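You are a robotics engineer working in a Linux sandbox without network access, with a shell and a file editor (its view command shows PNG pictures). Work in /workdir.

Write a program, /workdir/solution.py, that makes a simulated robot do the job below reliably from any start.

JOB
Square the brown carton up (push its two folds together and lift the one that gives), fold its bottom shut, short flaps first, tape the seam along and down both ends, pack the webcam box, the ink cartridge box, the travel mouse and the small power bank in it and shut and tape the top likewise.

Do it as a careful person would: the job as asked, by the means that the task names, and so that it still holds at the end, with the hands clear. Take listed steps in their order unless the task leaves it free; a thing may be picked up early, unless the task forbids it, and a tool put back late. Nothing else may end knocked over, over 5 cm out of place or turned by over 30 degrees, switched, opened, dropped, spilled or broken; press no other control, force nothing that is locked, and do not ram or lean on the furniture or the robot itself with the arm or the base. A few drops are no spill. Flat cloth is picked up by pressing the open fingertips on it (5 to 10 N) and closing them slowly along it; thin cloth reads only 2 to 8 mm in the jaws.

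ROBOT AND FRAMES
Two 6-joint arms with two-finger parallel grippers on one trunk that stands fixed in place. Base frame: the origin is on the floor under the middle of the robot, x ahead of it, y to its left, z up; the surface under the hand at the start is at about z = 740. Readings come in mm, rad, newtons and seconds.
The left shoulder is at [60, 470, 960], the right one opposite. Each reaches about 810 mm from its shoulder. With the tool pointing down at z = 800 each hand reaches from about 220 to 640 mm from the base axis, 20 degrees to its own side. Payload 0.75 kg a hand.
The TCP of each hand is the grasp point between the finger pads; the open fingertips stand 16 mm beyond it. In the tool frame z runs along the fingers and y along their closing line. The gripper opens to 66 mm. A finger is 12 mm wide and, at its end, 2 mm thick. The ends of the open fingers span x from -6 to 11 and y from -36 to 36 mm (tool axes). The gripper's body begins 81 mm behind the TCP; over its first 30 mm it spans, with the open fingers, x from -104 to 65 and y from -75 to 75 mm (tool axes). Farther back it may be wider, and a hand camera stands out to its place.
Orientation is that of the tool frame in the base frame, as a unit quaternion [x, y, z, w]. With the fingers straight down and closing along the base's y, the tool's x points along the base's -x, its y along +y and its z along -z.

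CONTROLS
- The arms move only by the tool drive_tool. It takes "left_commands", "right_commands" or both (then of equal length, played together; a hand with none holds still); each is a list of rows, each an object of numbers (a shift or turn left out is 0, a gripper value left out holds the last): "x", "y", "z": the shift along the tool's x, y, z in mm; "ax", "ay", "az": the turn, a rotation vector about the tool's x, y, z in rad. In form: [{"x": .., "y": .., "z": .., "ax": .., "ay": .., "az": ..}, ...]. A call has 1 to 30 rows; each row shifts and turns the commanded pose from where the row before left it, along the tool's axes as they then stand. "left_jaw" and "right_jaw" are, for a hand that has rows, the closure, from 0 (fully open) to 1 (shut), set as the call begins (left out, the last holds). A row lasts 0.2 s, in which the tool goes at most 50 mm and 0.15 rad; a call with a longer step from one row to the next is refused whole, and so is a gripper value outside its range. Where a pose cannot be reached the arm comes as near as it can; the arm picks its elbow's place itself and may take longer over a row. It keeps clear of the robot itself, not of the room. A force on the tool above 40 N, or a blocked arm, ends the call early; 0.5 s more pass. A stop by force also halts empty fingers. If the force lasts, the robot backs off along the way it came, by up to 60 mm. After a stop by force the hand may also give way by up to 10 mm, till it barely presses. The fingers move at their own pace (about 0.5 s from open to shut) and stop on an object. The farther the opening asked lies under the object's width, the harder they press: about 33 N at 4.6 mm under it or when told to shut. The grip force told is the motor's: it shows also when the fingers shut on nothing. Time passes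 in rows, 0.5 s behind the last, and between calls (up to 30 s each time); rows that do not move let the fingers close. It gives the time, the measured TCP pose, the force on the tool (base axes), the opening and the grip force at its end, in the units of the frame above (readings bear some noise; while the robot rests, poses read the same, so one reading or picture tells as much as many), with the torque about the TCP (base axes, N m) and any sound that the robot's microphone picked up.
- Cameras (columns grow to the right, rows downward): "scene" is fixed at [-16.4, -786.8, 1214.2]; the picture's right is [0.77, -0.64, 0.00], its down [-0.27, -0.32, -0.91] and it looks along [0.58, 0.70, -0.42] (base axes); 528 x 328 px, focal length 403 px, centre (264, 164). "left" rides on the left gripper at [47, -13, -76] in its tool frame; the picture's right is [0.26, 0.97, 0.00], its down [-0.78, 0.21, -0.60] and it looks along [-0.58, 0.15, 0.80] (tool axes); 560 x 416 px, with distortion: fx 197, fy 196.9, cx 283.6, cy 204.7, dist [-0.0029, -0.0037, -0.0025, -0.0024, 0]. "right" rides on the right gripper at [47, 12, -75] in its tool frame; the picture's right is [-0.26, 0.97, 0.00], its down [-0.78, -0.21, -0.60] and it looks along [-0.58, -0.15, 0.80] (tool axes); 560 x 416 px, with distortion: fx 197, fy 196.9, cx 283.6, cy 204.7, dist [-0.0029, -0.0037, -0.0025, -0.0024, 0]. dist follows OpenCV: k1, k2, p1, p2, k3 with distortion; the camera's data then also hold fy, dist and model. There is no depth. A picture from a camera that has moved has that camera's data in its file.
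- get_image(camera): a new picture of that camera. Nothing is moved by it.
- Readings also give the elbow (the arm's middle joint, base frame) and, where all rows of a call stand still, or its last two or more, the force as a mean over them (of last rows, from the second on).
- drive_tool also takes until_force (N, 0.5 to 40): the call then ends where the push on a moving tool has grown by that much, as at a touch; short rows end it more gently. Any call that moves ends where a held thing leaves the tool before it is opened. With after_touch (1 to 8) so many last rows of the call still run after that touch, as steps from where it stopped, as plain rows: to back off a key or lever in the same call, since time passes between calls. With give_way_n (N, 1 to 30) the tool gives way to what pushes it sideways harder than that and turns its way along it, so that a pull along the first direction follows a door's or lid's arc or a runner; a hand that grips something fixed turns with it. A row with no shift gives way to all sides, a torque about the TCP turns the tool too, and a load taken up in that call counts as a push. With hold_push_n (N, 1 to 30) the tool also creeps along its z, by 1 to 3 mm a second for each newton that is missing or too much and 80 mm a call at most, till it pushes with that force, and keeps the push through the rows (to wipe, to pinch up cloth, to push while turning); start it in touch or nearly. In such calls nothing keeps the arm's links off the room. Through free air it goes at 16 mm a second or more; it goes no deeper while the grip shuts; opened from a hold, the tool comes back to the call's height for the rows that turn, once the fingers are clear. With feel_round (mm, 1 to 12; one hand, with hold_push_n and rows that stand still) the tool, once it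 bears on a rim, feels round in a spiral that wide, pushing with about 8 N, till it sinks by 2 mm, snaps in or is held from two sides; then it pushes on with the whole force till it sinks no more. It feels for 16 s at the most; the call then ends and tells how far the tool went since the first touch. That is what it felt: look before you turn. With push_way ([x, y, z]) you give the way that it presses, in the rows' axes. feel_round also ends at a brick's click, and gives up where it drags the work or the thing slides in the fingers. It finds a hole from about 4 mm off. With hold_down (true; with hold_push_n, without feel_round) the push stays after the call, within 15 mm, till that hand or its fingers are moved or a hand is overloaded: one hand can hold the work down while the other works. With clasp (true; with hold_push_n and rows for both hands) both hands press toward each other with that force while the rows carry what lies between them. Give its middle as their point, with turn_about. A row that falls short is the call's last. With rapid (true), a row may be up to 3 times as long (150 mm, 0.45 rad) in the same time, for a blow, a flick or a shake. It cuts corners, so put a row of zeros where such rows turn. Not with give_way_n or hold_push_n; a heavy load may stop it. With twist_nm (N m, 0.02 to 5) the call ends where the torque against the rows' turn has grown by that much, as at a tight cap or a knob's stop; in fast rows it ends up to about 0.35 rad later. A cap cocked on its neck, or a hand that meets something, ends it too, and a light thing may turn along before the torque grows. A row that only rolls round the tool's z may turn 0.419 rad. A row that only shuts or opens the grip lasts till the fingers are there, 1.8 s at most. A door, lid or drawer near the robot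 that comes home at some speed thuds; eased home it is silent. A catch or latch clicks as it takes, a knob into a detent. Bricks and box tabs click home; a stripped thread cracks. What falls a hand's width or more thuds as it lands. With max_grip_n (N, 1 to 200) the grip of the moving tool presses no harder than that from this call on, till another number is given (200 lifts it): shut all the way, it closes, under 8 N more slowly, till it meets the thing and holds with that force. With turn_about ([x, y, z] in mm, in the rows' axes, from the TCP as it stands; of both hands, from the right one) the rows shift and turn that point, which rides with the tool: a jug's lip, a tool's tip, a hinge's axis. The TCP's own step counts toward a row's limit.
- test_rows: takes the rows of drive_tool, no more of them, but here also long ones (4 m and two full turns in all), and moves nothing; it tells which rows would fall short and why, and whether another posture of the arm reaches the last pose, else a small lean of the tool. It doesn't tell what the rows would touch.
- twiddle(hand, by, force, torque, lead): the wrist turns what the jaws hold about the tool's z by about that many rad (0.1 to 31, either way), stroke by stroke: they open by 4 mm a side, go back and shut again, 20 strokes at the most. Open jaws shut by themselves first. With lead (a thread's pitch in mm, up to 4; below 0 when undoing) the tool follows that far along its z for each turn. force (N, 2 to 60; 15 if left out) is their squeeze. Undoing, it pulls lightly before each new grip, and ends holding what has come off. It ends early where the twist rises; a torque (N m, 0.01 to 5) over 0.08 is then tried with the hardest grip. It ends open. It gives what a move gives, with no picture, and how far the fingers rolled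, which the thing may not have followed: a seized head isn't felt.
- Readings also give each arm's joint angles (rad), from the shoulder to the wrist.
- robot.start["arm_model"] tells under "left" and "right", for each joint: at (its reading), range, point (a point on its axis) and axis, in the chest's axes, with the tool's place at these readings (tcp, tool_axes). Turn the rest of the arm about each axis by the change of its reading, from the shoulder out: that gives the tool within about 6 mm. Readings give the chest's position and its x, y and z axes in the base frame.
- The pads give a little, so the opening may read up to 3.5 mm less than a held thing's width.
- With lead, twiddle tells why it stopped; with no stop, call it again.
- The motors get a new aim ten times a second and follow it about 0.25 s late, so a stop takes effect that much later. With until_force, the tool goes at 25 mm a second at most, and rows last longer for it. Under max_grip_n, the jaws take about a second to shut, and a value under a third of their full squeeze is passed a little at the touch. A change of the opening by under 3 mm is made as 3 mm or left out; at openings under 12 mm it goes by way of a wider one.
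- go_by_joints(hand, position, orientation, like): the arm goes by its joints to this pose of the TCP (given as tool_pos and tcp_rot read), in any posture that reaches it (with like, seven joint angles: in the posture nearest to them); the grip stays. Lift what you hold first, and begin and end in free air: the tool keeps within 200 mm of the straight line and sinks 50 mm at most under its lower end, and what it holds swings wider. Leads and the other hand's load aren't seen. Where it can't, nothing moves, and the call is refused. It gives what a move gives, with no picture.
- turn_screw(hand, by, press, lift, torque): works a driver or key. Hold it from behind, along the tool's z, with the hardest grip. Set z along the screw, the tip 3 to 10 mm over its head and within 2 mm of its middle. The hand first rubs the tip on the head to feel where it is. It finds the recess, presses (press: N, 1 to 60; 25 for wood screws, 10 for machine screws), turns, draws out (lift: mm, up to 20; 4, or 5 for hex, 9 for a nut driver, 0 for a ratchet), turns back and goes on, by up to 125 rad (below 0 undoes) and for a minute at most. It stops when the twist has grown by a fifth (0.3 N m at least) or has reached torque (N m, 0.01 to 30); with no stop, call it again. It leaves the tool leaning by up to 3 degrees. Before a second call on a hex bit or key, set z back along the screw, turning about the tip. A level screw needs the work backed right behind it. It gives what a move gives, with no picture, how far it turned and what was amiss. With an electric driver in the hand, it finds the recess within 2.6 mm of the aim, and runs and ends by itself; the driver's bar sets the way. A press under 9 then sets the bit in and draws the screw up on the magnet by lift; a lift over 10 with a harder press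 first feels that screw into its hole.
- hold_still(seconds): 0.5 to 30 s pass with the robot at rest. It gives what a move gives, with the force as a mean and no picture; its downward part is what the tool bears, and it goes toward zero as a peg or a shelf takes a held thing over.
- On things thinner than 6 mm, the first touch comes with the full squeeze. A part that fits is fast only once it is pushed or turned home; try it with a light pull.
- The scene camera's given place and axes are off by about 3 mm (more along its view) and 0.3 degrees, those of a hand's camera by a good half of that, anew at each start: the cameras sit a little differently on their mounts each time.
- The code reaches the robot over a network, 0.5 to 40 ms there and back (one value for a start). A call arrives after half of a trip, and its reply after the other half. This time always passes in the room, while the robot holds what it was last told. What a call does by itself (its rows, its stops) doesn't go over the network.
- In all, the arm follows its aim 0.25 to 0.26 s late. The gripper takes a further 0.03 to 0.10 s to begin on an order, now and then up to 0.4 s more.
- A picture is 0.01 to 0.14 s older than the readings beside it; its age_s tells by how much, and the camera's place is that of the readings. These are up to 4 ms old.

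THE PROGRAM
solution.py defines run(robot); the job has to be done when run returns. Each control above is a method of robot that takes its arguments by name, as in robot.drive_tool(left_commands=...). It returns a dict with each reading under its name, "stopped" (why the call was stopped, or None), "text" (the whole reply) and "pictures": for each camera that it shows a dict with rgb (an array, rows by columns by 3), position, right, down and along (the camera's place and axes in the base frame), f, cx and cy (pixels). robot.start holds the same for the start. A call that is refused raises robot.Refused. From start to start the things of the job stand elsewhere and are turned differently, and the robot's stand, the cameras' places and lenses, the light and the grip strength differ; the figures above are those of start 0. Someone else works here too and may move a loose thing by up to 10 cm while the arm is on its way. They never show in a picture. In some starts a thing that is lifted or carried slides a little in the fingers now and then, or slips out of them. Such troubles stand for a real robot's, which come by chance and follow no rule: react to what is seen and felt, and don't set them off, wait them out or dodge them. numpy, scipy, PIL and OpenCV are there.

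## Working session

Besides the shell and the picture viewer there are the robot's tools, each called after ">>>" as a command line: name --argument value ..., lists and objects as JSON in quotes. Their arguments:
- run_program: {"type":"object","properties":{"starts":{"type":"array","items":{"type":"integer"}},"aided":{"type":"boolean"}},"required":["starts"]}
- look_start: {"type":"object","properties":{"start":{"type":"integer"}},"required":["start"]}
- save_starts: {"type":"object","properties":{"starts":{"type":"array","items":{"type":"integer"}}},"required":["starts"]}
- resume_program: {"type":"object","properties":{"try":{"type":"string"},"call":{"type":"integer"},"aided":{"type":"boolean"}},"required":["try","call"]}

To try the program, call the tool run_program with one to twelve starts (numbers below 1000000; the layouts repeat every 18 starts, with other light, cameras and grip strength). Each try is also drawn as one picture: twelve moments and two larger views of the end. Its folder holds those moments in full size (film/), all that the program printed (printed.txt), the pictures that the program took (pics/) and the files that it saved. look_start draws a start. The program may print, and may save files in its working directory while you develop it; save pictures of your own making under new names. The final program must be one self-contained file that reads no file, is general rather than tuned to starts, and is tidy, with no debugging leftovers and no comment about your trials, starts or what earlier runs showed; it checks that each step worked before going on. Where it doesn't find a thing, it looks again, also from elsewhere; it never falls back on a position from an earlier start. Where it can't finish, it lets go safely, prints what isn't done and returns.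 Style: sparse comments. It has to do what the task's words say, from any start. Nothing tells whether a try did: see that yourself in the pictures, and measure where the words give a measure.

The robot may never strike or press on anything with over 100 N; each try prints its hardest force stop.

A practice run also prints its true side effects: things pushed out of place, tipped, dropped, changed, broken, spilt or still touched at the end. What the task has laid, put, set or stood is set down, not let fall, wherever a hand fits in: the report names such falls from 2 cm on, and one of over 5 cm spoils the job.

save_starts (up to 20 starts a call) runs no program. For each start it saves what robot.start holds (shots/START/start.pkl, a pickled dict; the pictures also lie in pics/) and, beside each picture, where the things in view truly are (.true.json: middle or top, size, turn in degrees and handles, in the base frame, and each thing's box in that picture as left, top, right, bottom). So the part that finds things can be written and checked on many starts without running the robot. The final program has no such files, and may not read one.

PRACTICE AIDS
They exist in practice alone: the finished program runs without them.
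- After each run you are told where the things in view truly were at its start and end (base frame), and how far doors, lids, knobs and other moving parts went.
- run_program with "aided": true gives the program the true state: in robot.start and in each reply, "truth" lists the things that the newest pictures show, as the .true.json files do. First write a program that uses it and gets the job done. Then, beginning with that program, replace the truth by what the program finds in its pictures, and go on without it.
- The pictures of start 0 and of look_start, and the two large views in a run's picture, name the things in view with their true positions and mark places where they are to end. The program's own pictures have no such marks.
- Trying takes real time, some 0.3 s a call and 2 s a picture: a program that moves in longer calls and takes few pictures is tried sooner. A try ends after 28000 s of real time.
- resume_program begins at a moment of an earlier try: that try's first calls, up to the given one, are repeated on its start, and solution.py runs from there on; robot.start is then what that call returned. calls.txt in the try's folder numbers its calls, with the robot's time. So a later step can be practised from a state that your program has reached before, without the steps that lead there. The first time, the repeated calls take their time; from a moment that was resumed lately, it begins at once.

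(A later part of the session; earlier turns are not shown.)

```bash
cd /workdir; cat src/p1_geometry.py src/p2_body.py
```

```text
"""Makes up a flat carton, tapes its bottom, packs four things into it and tapes its top."""
from contextlib import suppress
from dataclasses import dataclass, replace
from itertools import combinations, cycle, product

import cv2
import numpy as np
from scipy.spatial import ConvexHull, KDTree
from scipy.spatial.transform import Rotation

EX, EY, EZ = np.eye(3)
HANDS = ('left', 'right')
TABLE = 740.0


class Setback(Exception):
    """A step went wrong and may be tried again."""


class Missing(Setback):
    """An item is not seen on the table."""


# ---------------------------------------------------------------- geometry
# Lengths are mm and angles degrees. A pose is a pair (position, rotation matrix).

def vec(*values):
    return np.array(values, float)


def norm(v):
    return float(np.linalg.norm(v))


def unit(v):
    return v / (np.linalg.norm(v, axis=-1, keepdims=True) + 1e-12)


def capped(v, length):
    return v * min(1, length / (norm(v) + 1e-12))


def sin(angle):
    return np.sin(np.radians(angle))


def cos(angle):
    return np.cos(np.radians(angle))


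def wrap(angle, period=360):
    return (angle + period / 2) % period - period / 2


def heading(v):
    return float(np.degrees(np.arctan2(v[1], v[0])))


def toward(azimuth):
    return vec(cos(azimuth), sin(azimuth), 0)


def rot(axis, angle=1.0):
    return cv2.Rodrigues(np.radians(np.asarray(axis, float) * angle))[0]


def turn_between(a, b):
    return np.degrees(Rotation.from_matrix(b @ a.T).as_rotvec())


def blend(a, b, share):
    return a[0] + share * (b[0] - a[0]), rot(turn_between(a[1], b[1]), share) @ a[1]


def moved(pose, shift):
    return pose[0] + shift, pose[1]


def placed(points, pose):
    return pose[0] + points @ pose[1].T


def joined(outer, inner):
    return placed(inner[0], outer), outer[1] @ inner[1]


def inverse(pose):
    return -pose[0] @ pose[1], pose[1].T


def frame(z, y):
    z = unit(z)
    y = unit(y - z * (y @ z))
    return np.c_[np.cross(y, z), y, z]


def tool(azimuth, lean=0, roll=0):
    """Fingers leaning from straight down toward the azimuth."""
    return rot(EZ, azimuth) @ rot(EY, 180 - lean) @ rot(EZ, roll)


TIP, FRONT_OF_TIP, BACK_OF_TIP = (3, 0, 16), (-4, 0, 16), (9, 0, 16)


def on(point, rotation, spot=TIP):
    """The pose that brings a spot of the tool to the point."""
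    return point - rotation @ vec(*spot), rotation


def corners(xs, ys, zs):
    return np.array(list(product(xs, ys, zs)), float)


def hand_parts(opening):
    """The gripper as convex lumps in the tool frame."""
    gap = opening / 2
    fingers = [np.r_[corners((-4, 10), (gap, gap + 2), (16,)), corners((-26, 26), (gap, gap + 26), (-43, -72))]
               * (1, side, 1) for side in (1, -1)]
    return fingers + [corners((-30, 30), (-75, 75), (-72, -98)), corners((40, 62), (-22, 22), (-72, -95)),
                      corners((-118, -70), (-21, 21), (-100, -143)), corners((-35, 35), (-35, 35), (-98, -220))]


HAND_POINTS = vec(*(a + share * (b - a) for part in hand_parts(66) for a, b in combinations(part, 2)
                    for share in (0, 0.33, 0.67, 1)))


def room(points, blocks):
    """How far the points keep from blocks, each a pose and half sizes."""
    return min([(np.abs(placed(points, inverse(pose))) - half).max(axis=1).min() for pose, half in blocks] + [999])


class Arm:
    LOW = vec(-172, -100, 30, -172, 4, -172)
    HIGH = vec(172, 68, 170, 172, 124, 172)
    STIFFNESS = vec(66, 280, 280, 70, 200, 10)
    UPPER, LOWER, HAND, CRANK = 305.9, 300.0, 200.0, 11.23

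    def __init__(self, name):
        self.side = 1 if name == 'left' else -1
        self.shoulder = vec(60, 470 * self.side, 960)
        self.offsets = np.zeros(6)
        self.mount = np.zeros(6)

    def chain(self, q):
        """Joint axes, points on them and the tool's pose."""
        upper = rot(EZ, -self.side * q[0])
        lower = upper @ rot(EY, q[1] + q[2])
        rolled = lower @ rot(EZ, -self.side * q[3])
        hand = rolled @ rot(EY, q[4]) @ rot(EZ, -self.side * q[5])
        elbow = self.shoulder + self.UPPER * upper @ rot(EY, q[1] + self.CRANK)[:, 2]
        wrist = elbow + self.LOWER * lower[:, 2]
        axes = [-self.side * EZ, upper[:, 1], upper[:, 1], -self.side * lower[:, 2], rolled[:, 1],
                -self.side * hand[:, 2]]
        points = [self.shoulder, self.shoulder, elbow, wrist, wrist, wrist]
        return np.array(axes), np.array(points), (wrist + self.HAND * hand[:, 2], hand)

    def pose(self, q):
        return self.chain(q)[2]

    def stretch(self, pose):
        return norm(pose[0] - self.HAND * pose[1][:, 2] - self.shoulder)

    def solve(self, pose):
        wrist = pose[0] - self.HAND * pose[1][:, 2] - self.shoulder
        bend = np.arccos(np.clip((wrist @ wrist - self.UPPER ** 2 - self.LOWER ** 2)
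                                 / (2 * self.UPPER * self.LOWER), -1, 1))
        slope = (np.arctan2(norm(wrist[:2]), wrist[2])
                 - np.arctan2(self.LOWER * np.sin(bend), self.UPPER + self.LOWER * np.cos(bend)))
        slope, bend = np.degrees([slope, bend])
        m = (rot(EZ, heading(wrist)) @ rot(EY, slope + bend)).T @ pose[1]
        return vec(-self.side * heading(wrist), slope - self.CRANK, bend + self.CRANK,
                   -self.side * heading(m[:, 2]), np.degrees(np.arccos(np.clip(m[2, 2], -1, 1))),
                   -self.side * heading((-m[2, 0], m[2, 1])))

    def allows(self, q):
        return bool((q > self.LOW).all() and (q < self.HIGH).all())

    def within_reach(self, pose):
        """The pose, drawn in a little if the arm would be overstretched."""
        for _ in range(20):
            q = self.solve(pose)
            if q[1] < self.HIGH[1] - 1 and q[2] > self.LOW[2] + 2:
                break
            pose = moved(pose, 2 * unit(self.shoulder - pose[0] + self.HAND * pose[1][:, 2]))
        return pose

    def ease(self, pose):
        """Above zero where the arm holds the pose well clear of its limits."""
        q = self.solve(pose)
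        return min(575 - self.stretch(pose), 3 * (64 - q[1]), 2 * (160 - q[2]), 2 * (160 - abs(q[3])), 3 * (q[4] - 15),
                   2 * (162 - abs(q[5])))

    def radial(self, point):
        return heading(point - self.shoulder)

    def touching(self, point):
        """Shut fingers on a point, as upright as the reach lets them be."""
        return max((on(point, tool(self.radial(point), lean), BACK_OF_TIP) for lean in range(15, 51, 5)),
                   key=lambda pose: min(15, self.ease(pose)))

    def gaze(self, target, distance, lean, azimuth=None):
        """The pose in which the hand's camera sees the target past the fingers."""
        azimuth = self.radial(target) if azimuth is None else azimuth
        poses = [on(target - (distance + farther) * tool(azimuth, lean + flatter + 7)[:, 2],
                    tool(azimuth, lean + flatter), (47, -13 * self.side, -76))
                 for farther, flatter in ((0, 0), (0, 8), (0, 16), (40, 24), (100, 26), (200, 30), (0, -12), (0, -24))]
        return max(poses, key=lambda pose: min(0, self.ease(pose)))

    def carry(self, pose, q, change):
        """Where something fixed to the tool gets to when the joints change."""
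        before, after = self.pose(q), self.pose(q + change)
        turn = after[1] @ before[1].T
        return after[0] + turn @ (pose[0] - before[0]), turn @ pose[1]

    def bearing(self, pose, force, point):
        """The command under which the soft arm, held at the pose, pushes on the point with the force."""
        q = self.solve(pose)
        axes, points, _ = self.chain(q)
        torques = np.cross(axes, point - points) @ force / 1000
        return self.carry(pose, q, np.degrees(torques / self.STIFFNESS))


# ---------------------------------------------------------------- moving

class Body:
    """Drives the arms to true poses and takes pictures."""

    SAG = vec(0, 0, 5)

    def __init__(self, robot):
        self.robot = robot
        self.reply = robot.start
        self.arms = {hand: Arm(hand) for hand in HANDS}
        self.scene_mount = np.zeros(6)
        self.gains = {camera: np.ones(3) for camera in HANDS + ('scene',)}
        self.aim = {hand: self.reading(hand) for hand in HANDS}
        self.goal = dict(self.aim)
        self.bias = {hand: (np.zeros(3), np.zeros(3)) for hand in HANDS}
        self.load = {hand: np.zeros((0, 3)) for hand in HANDS}
        self.obstacles = []
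        self.heard = ''

    def reading(self, hand):
        return vec(*self.reply[hand + '_tool_pos']), Rotation.from_quat(self.reply[hand + '_tcp_rot']).as_matrix()

    def joints(self, hand):
        return np.degrees(self.reply[hand + '_joint angles'])[[0, 1, 3, 4, 5, 6]]

    def opening(self, hand):
        return self.reply[hand + '_opening']

    def pose(self, hand):
        arm = self.arms[hand]
        return arm.carry(self.reading(hand), self.joints(hand), arm.offsets)

    def command_for(self, hand, pose):
        arm = self.arms[hand]
        position, rotation = arm.carry(pose, arm.solve(pose), -arm.offsets)
        return arm.within_reach((position + self.bias[hand][0], rot(self.bias[hand][1]) @ rotation))

    def play(self, tracks, rest=0, **options):
        """Sends the hands along lists of commanded poses, one row for each."""
        rows = {}
        for hand, track in tracks.items():
            steps = [np.r_[a[1].T @ (b[0] - a[0]), np.radians(a[1].T @ turn_between(a[1], b[1]))]
                     for a, b in zip([self.aim[hand]] + track, track)] + [np.zeros(6)] * rest
            rows[hand] = [dict(zip(('x', 'y', 'z', 'ax', 'ay', 'az'), map(float, step))) for step in steps]
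        for first in range(0, max(map(len, rows.values())), 30):
            self.reply = self.robot.drive_tool(**{hand + '_commands': rows[hand][first:first + 30] for hand in rows},
                                               **options)
            self.heard += ' '.join(line for line in self.reply['text'].splitlines() if 'heard' in line)
            if self.reply['stopped'] or 'out of reach' in self.reply['text']:
                for hand in tracks:
                    self.aim[hand], self.goal[hand] = self.reading(hand), self.pose(hand)
                raise Setback(self.reply['stopped'] or 'a pose was out of reach')
            self.aim.update({hand: track[:first + 30][-1] for hand, track in tracks.items() if track})

    def go(self, step=30, rest=0, **ways):
        """Moves hands along straight lines through poses; further arguments go to the drive."""
        paths = {hand: ways.pop(hand) for hand in HANDS if hand in ways}
        paths = {hand: path if isinstance(path, list) else [path] for hand, path in paths.items()}
        tracks = {hand: [self.aim[hand]] for hand in paths}
        for poses in zip(*paths.values()):
            legs = {hand: (tracks[hand][-1], self.command_for(hand, pose)) for hand, pose in zip(paths, poses)}
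            count = max(max(norm(b[0] - a[0]) / step, norm(turn_between(a[1], b[1])) / 7) for a, b in legs.values())
            done = 0
            while done < 0.9999:
                share = min(1 / np.ceil(count + 1e-6), 1 - done)
                for _ in range(4):
                    ahead = {hand: blend(*legs[hand], done + share) for hand in legs}
                    swing = max(np.abs(wrap(self.arms[hand].solve(ahead[hand])
                                            - self.arms[hand].solve(tracks[hand][-1]))).max() for hand in legs)
                    if swing < 11:
                        break
                    share /= 2
                else:
                    share *= 2
                done += share
                for hand in legs:
                    tracks[hand].append(ahead[hand])
        self.play({hand: track[1:] for hand, track in tracks.items()}, rest, **ways)
        self.goal.update({hand: path[-1] for hand, path in paths.items()})

    def settle(self, *hands, within=2.5):
        """Takes up what the soft joints leave of the way."""
        for _ in range(2):
            off = []
            for hand in hands:
                (position, rotation), goal = self.pose(hand), self.goal[hand]
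                if within < norm(goal[0] - position) < 45:
                    shift, turn = self.bias[hand]
                    self.bias[hand] = shift + goal[0] - position, turn + turn_between(rotation, goal[1])
                    off.append(hand)
            if off:
                self.go(rest=1, **{hand: self.goal[hand] for hand in off})

    def lift(self, height, *hands):
        self.go(step=25, **{hand: moved(self.pose(hand), height * EZ) for hand in hands})

    def clearance(self, hand, pose):
        points = placed(np.r_[HAND_POINTS, self.load[hand]], pose)
        return min(points[:, 2].min() - TABLE - 55, room(points, self.obstacles))

    def swing(self, hand, pose):
        """A way by the joints, arched as far as it takes to keep clear."""
        arm = self.arms[hand]
        start, end = arm.solve(self.aim[hand]), arm.solve(self.command_for(hand, pose))
        if not arm.allows(end):
            raise Setback('a pose is out of reach')
        shares = np.linspace(0, 1, 25)[:, None]
        needed = min(35, *(self.clearance(hand, arm.pose(q)) - 2 for q in (start, end)))
        best = None
        for arch in (0, 6, 12, 20, 30):
            way = start + shares * (end - start) - arch * np.sin(np.pi * shares) ** 0.7 * vec(0, 1, 0, 0, 0, 0)
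            gap = min(self.clearance(hand, arm.pose(q)) for q in way)
            if best is None or gap > best[0]:
                best = gap, way
            if gap >= needed:
                break
        return best[1]

    def travel(self, step=38, rest=2, **ways):
        """Takes hands through free air to poses."""
        poses = {hand: ways.pop(hand) for hand in HANDS if hand in ways}
        routes, count = {}, 1
        for hand, pose in poses.items():
            self.bias[hand] = self.SAG, np.zeros(3)
            way = self.swing(hand, pose)
            stops = [self.arms[hand].pose(q) for q in way]
            costs = np.cumsum([0] + [max(norm(b[0] - a[0]) / step, norm(turn_between(a[1], b[1])) / 7.5,
                                         np.abs(change).max() / 10, 1e-6)
                                     for a, b, change in zip(stops, stops[1:], np.diff(way, axis=0))])
            routes[hand] = way, costs / costs[-1]
            count = max(count, int(costs[-1]) + 2)
        shares = np.linspace(0, 1, count + 1)[1:]
        self.play({hand: [self.arms[hand].pose(vec(*(np.interp(share, costs, joint) for joint in way.T)))
                          for share in shares] for hand, (way, costs) in routes.items()}, rest, **ways)
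        self.goal.update(poses)

    def grip(self, hand, width, force=200):
        for _ in range(2):
            with suppress(Setback):
                return self.play({hand: []}, 3 if width else 6, max_grip_n=force, **{hand + '_jaw': 1 - width / 66})

    def wait(self, seconds):
        self.reply = self.robot.hold_still(seconds=seconds)

    def look(self, *cameras):
        return [View(self, camera, self.robot.get_image(camera=camera)['pictures'][camera]) for camera in cameras]
```

```bash
cd /workdir; sed -n '/^GUN\b/,$p' src/p4_shapes.py | head -120; cat dev/raw.py; ls runs | tail -15; ls runs/091_start110 | head
```

```text
GUN = [Lump(corners((-55, 75), (-9.5, 9.5), (-15, 15))), drum(*HUB[:2], 52, (-24, 24)), drum(*HUB[:2], 36, (-25, 25)),
       drum(*ROLLER[:2], 12, (-26, 26)),
       Lump(vec(*((x, y, z) for x, y in ((53, -15), (235, -38), (242, -28), (160, 43), (53, 43)) for z in (-29, -26))))]
GUN_POINTS = np.concatenate([lump.points for lump in GUN])
GUN_RESTS = np.eye(3), rot(EX, -90) @ rot(EZ, -22), rot(EX, 90) @ rot(EZ, 7)


# ---------------------------------------------------------------- finding things

WOOD = vec(165, 128, 83)


def coloured(shades, colour):
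    red, green, blue = np.moveaxis(shades, -1, 0)
    return {'green': lambda: (green - red > 0.12) & (green - blue > 0.02),
            'purple': lambda: (blue - green > 0.12) & (red - green > 0.03),
            'red': lambda: (red - green > 0.65) & (green - blue < 0.35),
            'blue': lambda: (blue - red > 0.3) & (green > red),
            'white': lambda: (np.abs(red - blue - 0.1) < 0.2) & (np.abs(red - green) < 0.18) & (green > 4.6),
            'wood': lambda: (np.abs(red - blue - 0.65) < 0.22) & (np.abs(red - green - 0.24) < 0.1) & (green > 4.2),
            }[colour]()


class Plan:
    """The table from above, as a grid."""

    CELL = 4.0

    def __init__(self, xs=(140, 860), ys=(-900, 640)):
        self.x, self.y = np.arange(*xs, self.CELL), np.arange(*ys, self.CELL)
        self.points = np.stack(np.meshgrid(self.x, self.y, [TABLE], indexing='ij'), axis=-1)[:, :, 0]

    def paint(self, views, image_of, height=0):
        """The mean of what the views show at a height over the table; steep, near views count most."""
        total, weights = 0, 1e-9
        for view in views:
            points = self.points + height * EZ
            rays = view.position - points
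            weight = (rays[..., 2] ** 2 * view.focal[0] / (rays ** 2).sum(axis=2) ** 1.5) ** 2
            weight = weight * (view.read(view.clear, points) > 0.99)
            total, weights = total + weight * view.read(image_of(view), points), weights + weight
        return total / (weights + 2e-4)

    def share(self, views, colour, height=0):
        return self.paint(views, lambda view: coloured(view.shades(), colour), height)

    def spots(self, views, colour, height, radius, allowed=True):
        """Middles of patches of a colour, the plainest first."""
        share = self.share(views, colour, height)
        strength = allowed * (cv2.GaussianBlur(share, None, 0.5 * radius / self.CELL)
                              - cv2.GaussianBlur(share, None, 2.5 * radius / self.CELL))
        for _ in range(3):
            spot, value = self.points.reshape(-1, 3)[strength.argmax()], strength.max()
            if value > 0.06:
                yield spot, value
            strength[np.linalg.norm(self.points - spot, axis=2) < 2.5 * radius] = 0


def balance(body, views):
    """Sets the cameras' gains so that the table has the same colour in all of them."""
    patch = corners(range(330, 560, 10), range(-560, 100, 10), (TABLE,))[None]
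    for camera, gain in body.gains.items():
        colours = np.concatenate([view.read(view.rgb, patch)[view.read(view.clear, patch) > 0.99]
                                  for view in views if view.camera == camera] + [WOOD[None]])
        colours = colours[np.abs(np.log((colours[:, 0] + 1) / (colours[:, 2] + 1)) - 0.68) < 0.25]
        gain[:] = WOOD / np.median(colours[colours[:, 0] >= np.median(colours[:, 0])], axis=0)


def sharpest(views, point, number):
    """The views that have the point and its surroundings largest."""
    ring = point + corners((-60, 0, 60), (-60, 0, 60), (0,))[None]
    return sorted(views, key=lambda view: -view.read(view.clear, ring).mean() * view.focal[0]
                  * (view.position - point)[2] / norm(view.position - point) ** 2)[:number]


def find_item(views, attitudes, plan, allowed, sure=0.25):
    """The item where its colour and its edges are seen, or None."""
    found = [(0, None)]
    for item, weight in attitudes:
        shape = item.shape()
        for spot, strength in plan.spots(views, item.colour, 0.8 * item.size[2], 24, allowed):
            near = sharpest(views, spot, 5)
            poses = [(spot, rot(EZ, yaw)) for yaw in range(0, 180, 15)]
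            shifts = np.c_[corners(range(-16, 17, 4), range(-16, 17, 4), (0,)), np.zeros((81, 3))]
            poses.sort(key=lambda pose: -support(near, shape, pose, shifts, 4)[0].max())
            for pose in poses[:2]:
                pose, quality = fit(near, shape, pose, sliding(18, 14))
                found.append((weight * quality * strength ** 0.5 * (quality > sure), replace(item, pose=pose)))
    return max(found, key=lambda result: result[0])[1]


def find_outline(views, attitudes, plan, allowed):
    """The item by its edges alone, for white on white."""
    spots, found = plan.points[allowed], [(0.44, None)]
    tiles = np.round(spots[:, :2] / 100)
    for item, weight in attitudes:
        shape, guesses = item.shape(), []
        for tile, yaw in product(np.unique(tiles, axis=0), range(0, 180, 9)):
            inside = spots[(tiles == tile).all(axis=1)]
            middle = inside.mean(axis=0)
            scores = support(views, shape, (middle, rot(EZ, yaw)), np.c_[inside - middle, 0 * inside], 3)[0]
            guesses.append((scores.max(), (inside[scores.argmax()], rot(EZ, yaw))))
        for _, guess in sorted(guesses, key=lambda guess: -guess[0])[:8]:
            pose, quality = fit(views, shape, guess, sliding(8, 7))
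            found.append((weight * quality, replace(item, pose=pose)))
    return max(found, key=lambda result: result[0])[1]


def find_flat_carton(views):
    found = []
    for x in (310, 410, 510):
        near = sharpest(views, vec(x, -230, TABLE), 6)
        for yaw in range(-130, -49, 20):
            carton = Carton.lying((x, -170), yaw, 2)
            found.append(Carton(fit(near, carton.shape(), carton.pose, sliding(1, 12) * (60, 230, 0, 0, 0, 1))[0], 2))
    carton = max(found, key=lambda carton: carton.evidence(views, 3))
    carton, quality = carton.fitted(sharpest(views, carton.pose[0], 8), 8, 3)
    return carton if quality > 0.25 else None


"raw.py RUN cols scale n|a-b[:camera] ...  (pictures by call number, from calls.txt)"
import sys,glob,os,cv2,numpy as np
d=glob.glob('/workdir/runs/'+sys.argv[1])[0];C=[l.split() for l in open(d+'/calls.txt')];G=[(int(c[0]),c[1]) for c in C if c[3]=='get_image']
F=sorted(glob.glob(d+'/pics/*.png'),key=lambda f:int(os.path.basename(f).split('_')[0]));M=dict(zip(G[::-1],F[::-1]));ims=[]
for a in sys.argv[4:]:
    r,_,cam=a.partition(':');lo,hi=int(r.split('-')[0]),int(r.split('-')[-1])
    for (n,t),f in sorted(M.items()):
        if lo<=n<=hi and cam in f:
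            i=cv2.resize(cv2.imread(f),None,fx=float(sys.argv[3]),fy=float(sys.argv[3]),interpolation=cv2.INTER_AREA);cv2.putText(i,'%d %s'%(n,t),(4,14),0,.5,(0,255,255),1,cv2.LINE_AA);ims.append(i)
c=int(sys.argv[2]);h=max(i.shape[0] for i in ims);w=max(i.shape[1] for i in ims);O=np.zeros((h*((len(ims)+c-1)//c),w*c,3),np.uint8)
for k,i in enumerate(ims): O[k//c*h:k//c*h+i.shape[0],k%c*w:k%c*w+i.shape[1]]=i
cv2.imwrite('/workdir/v/a.png',O);print(len(ims))
091_start108
091_start109
091_start110
091_start111
091_start112
091_start113
091_start114
091_start115
091_start116
091_start117
091_start118
091_start119
092_start112
092_start119
093_start119
calls.txt
film
film.png
pics
printed.txt
solution.py
```

```bash
cd /workdir; sed -n '/^def find_flat_carton/,$p' src/p4_shapes.py | sed -n '12,80p'; sed -n '/^HUB\|^ROLLER/p' src/p4_shapes.py; cat runs/091_start110/printed.txt; sed -n '600,700p' runs/091_start110/calls.txt | cut -c1-200
```

```text
def find_gun(views, plan):
    """The gun's pose, lying flat and pointing ahead, and how well it shows."""
    found = [(None, 0)]
    for spot, _ in plan.spots(views, 'blue', 54, 30, plan.points[..., 1] < -200):
        near = sharpest(views, spot, 6)
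        poses = [(spot + 29 * EZ - rot(EZ, yaw) @ HUB, rot(EZ, yaw)) for yaw in range(-70, 71, 4)]
        pose = max(poses, key=lambda pose: support(near, GUN, pose, grain=6)[0][0])
        found.append(fit(near, GUN, pose, sliding(15, 6)))
    return max(found, key=lambda result: result[1])


def find_fallen_gun(views, plan):
    """The same for a gun that points anywhere and may stand on either edge."""
    found, shifts = [(None, 0)], np.c_[corners(range(-72, 73, 8), range(-72, 73, 8), (0,)), np.zeros((361, 3))]
    for (spot, _), rest in product(plan.spots(views, 'blue', 45, 30, plan.points[..., 1] < -150), GUN_RESTS):
        near, guesses = sharpest(views, spot, 4), []
        for rotation in (rot(EZ, yaw) @ rest for yaw in range(0, 360, 8)):
            origin = spot - rotation @ HUB / 2 * (1, 1, 0) - (GUN_POINTS @ rest[2]).min() * EZ
            scores, count = support(near, GUN, (origin, rotation), shifts, 6)
            guesses.append((scores.max() * count ** 0.5, (origin + shifts[scores.argmax(), :3], rotation)))
        guesses.sort(key=lambda guess: -guess[0])
        found += [fit(near, GUN, pose, sliding(15, 8)) for _, pose in guesses[:2]]
    return max(found, key=lambda result: result[1])


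def map_table(views, plan):
    """The wooden top's front edge and left edge, and the cells that show a bare top."""
    wood, white = plan.share(views, 'wood') > 0.5, plan.share(views, 'white') > 0.5
    front = plan.x[np.argmax(wood[:, (plan.y > -700) & (plan.y < 100)].mean(axis=1) > 0.6)]
    deep = (plan.x > front) & (plan.x < front + 450)
    left = plan.y[np.flatnonzero(wood[deep].mean(axis=0) > 0.3)[-1]]
    x, y = plan.points[..., 0], plan.points[..., 1]
    return front, left, (x > front) & ((wood & (y < left)) | (white & (y > left + 15)))
ROLLER, HUB = vec(236.5, -33, 0), vec(130, 28, 0)
Setback: the tape does not take
Setback: the tape gun is not in the hand
Setback: stopped in row 2 (right hand): the force on the tool passed its limit at 43 N (the readings are from after the stop); the commanded pose is now the measured one
Setback: the tape gun is not in the hand
Setback: stopped in row 2 (right hand): the force on the tool passed its limit at 43 N (the readings are from after the stop); the commanded pose is now the measured one
Setback: the tape gun is not in the hand
Setback: stopped in row 2 (right hand): the force on the tool passed its limit at 40 N (the readings are from after the stop); the commanded pose is now the measured one
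Setback: no further try is left
Not done: shutting and taping its top, putting the tape gun back
600 890.5 s drive_tool
601 891.4 s drive_tool
602 892.9 s drive_tool
603 895.0 s drive_tool
604 895.1 s get_image
605 895.1 s get_image
606 897.5 s drive_tool
607 898.4 s drive_tool
608 898.4 s get_image
609 898.5 s get_image
610 899.7 s drive_tool
611 900.6 s drive_tool
612 902.1 s drive_tool
613 904.3 s drive_tool
614 904.3 s get_image
615 904.3 s get_image
616 906.6 s drive_tool
617 906.6 s get_image
618 906.6 s get_image
619 907.8 s drive_tool
620 908.8 s drive_tool
621 909.7 s drive_tool
622 911.2 s drive_tool
623 913.4 s drive_tool
624 913.4 s get_image
625 913.4 s get_image
626 915.0 s drive_tool
627 915.9 s drive_tool
628 916.9 s drive_tool
629 916.9 s get_image
630 916.9 s get_image
631 918.1 s drive_tool
632 919.0 s drive_tool
633 919.9 s drive_tool
634 921.5 s drive_tool
635 923.4 s drive_tool
636 923.4 s get_image
637 923.5 s get_image
638 924.9 s drive_tool
639 925.8 s drive_tool
640 926.8 s drive_tool
641 926.8 s get_image
642 926.8 s get_image
643 928.5 s drive_tool
644 930.1 s drive_tool
645 932.0 s drive_tool
646 932.0 s get_image
647 932.1 s get_image
648 933.7 s drive_tool
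649 934.6 s drive_tool
650 935.5 s drive_tool
651 935.5 s get_image
652 935.6 s get_image
653 937.2 s drive_tool
654 938.8 s drive_tool
655 940.7 s drive_tool
656 940.7 s get_image
657 940.8 s get_image
658 942.4 s drive_tool
659 943.3 s drive_tool
660 944.2 s drive_tool
661 944.2 s get_image
662 944.3 s get_image
663 946.0 s drive_tool
664 946.9 s drive_tool
665 947.8 s drive_tool
666 949.4 s drive_tool
667 951.3 s drive_tool
668 953.4 s drive_tool
669 956.8 s drive_tool
670 958.9 s drive_tool
671 961.6 s drive_tool
672 963.0 s drive_tool
673 964.3 s drive_tool
674 965.7 s drive_tool
675 969.8 s drive_tool
676 971.1 s drive_tool
677 975.3 s drive_tool
678 976.6 s drive_tool
679 978.0 s drive_tool
680 981.7 s drive_tool
681 981.7 s get_image
682 981.8 s get_image
683 981.8 s get_image
684 986.2 s drive_tool
685 986.2 s get_image
686 986.2 s get_image
687 986.3 s get_image
688 987.7 s drive_tool
689 987.7 s get_image
690 987.7 s get_image
691 987.8 s get_image
692 992.9 s drive_tool
693 994.2 s drive_tool
694 995.2 s drive_tool
695 996.1 s drive_tool
696 997.6 s drive_tool
697 1000.0 s drive_tool
698 1002.3 s drive_tool
699 1006.1 s drive_tool
700 1006.1 s get_image
```

```bash
cd /workdir; python dev/raw.py 091_start110 4 0.8 595-662:left
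```

```text
13
```

View /workdir/v/a.png

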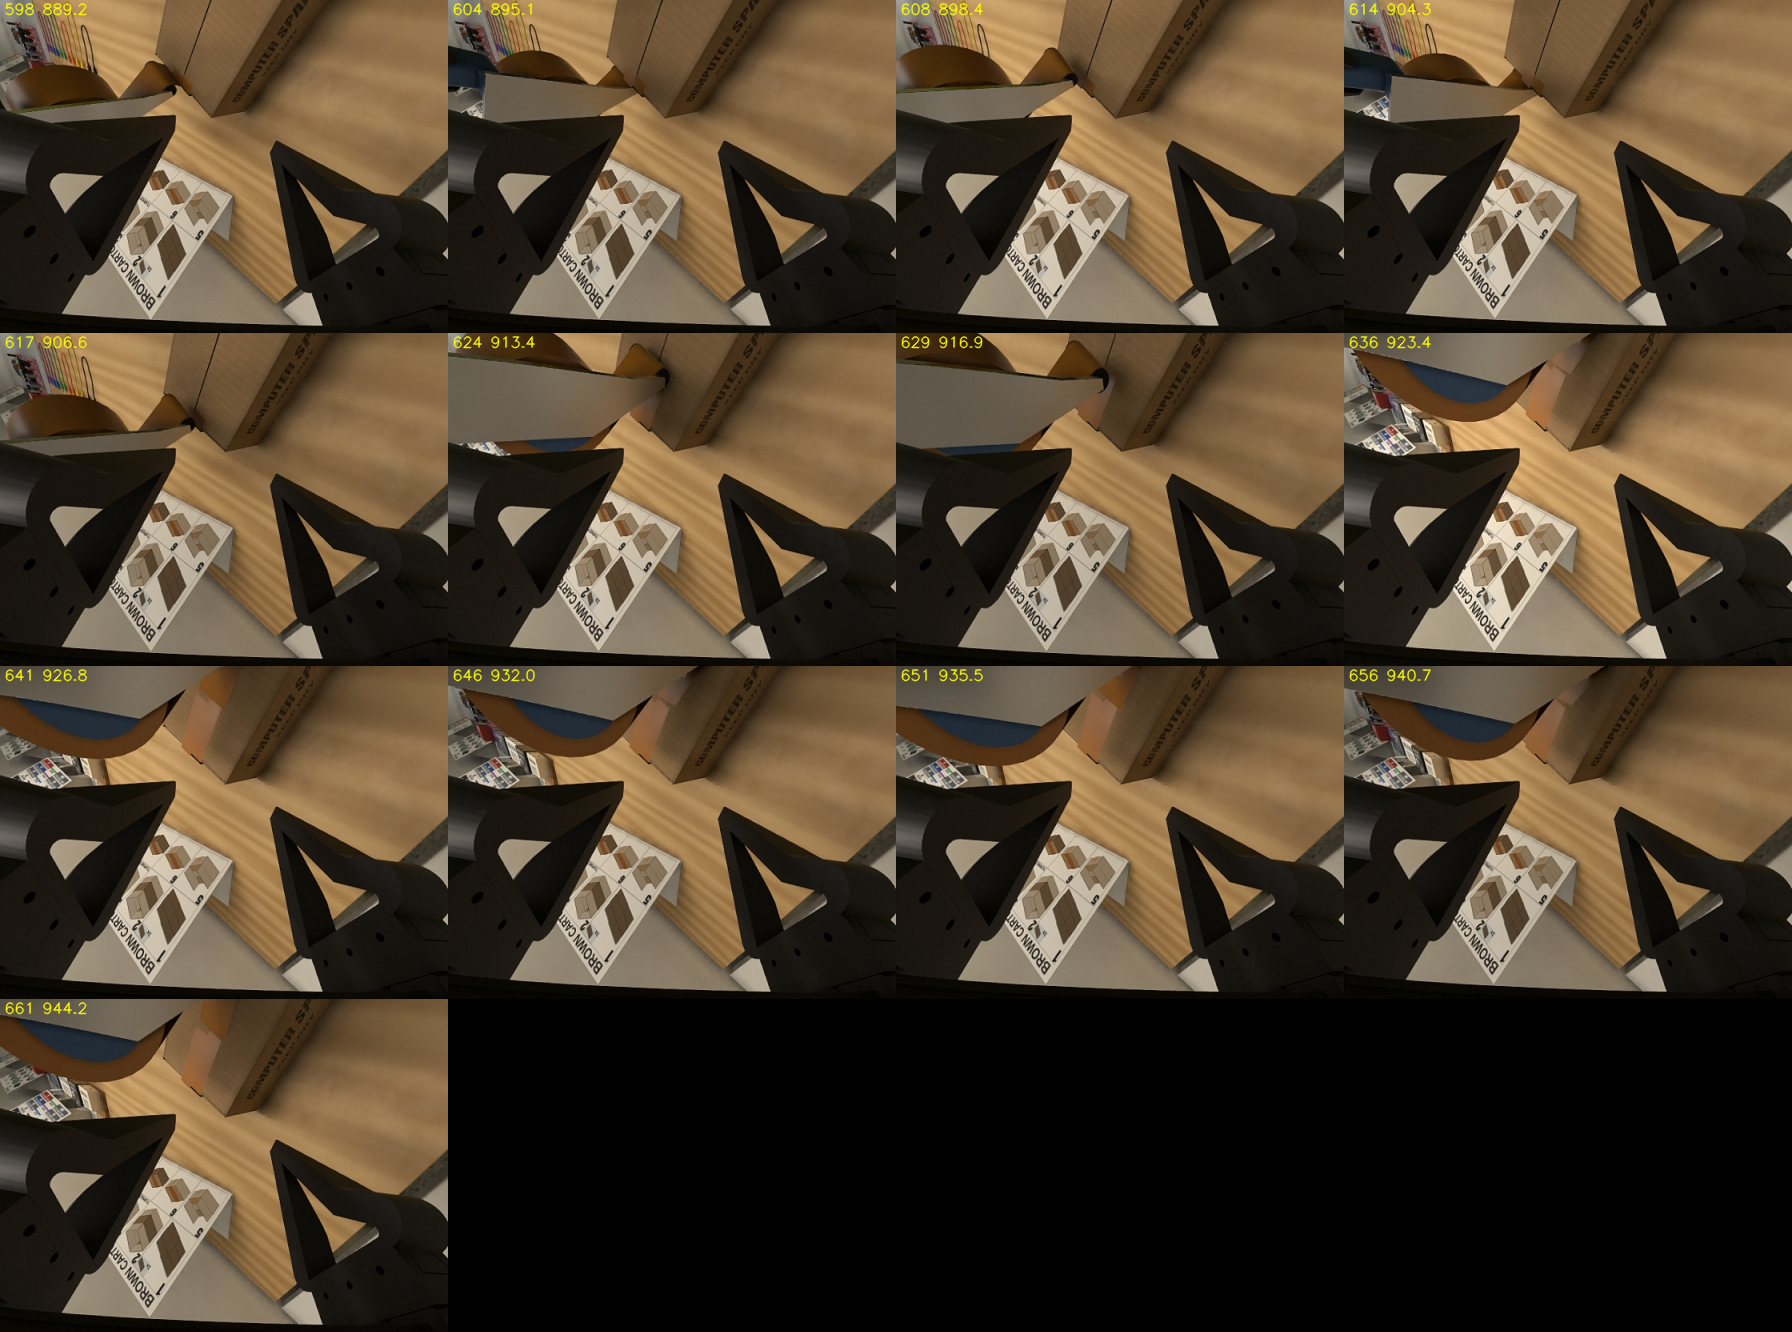

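```bash
cd /workdir; python dev/raw.py 091_start110 4 0.9 560-690:scene
```

```text
19
```

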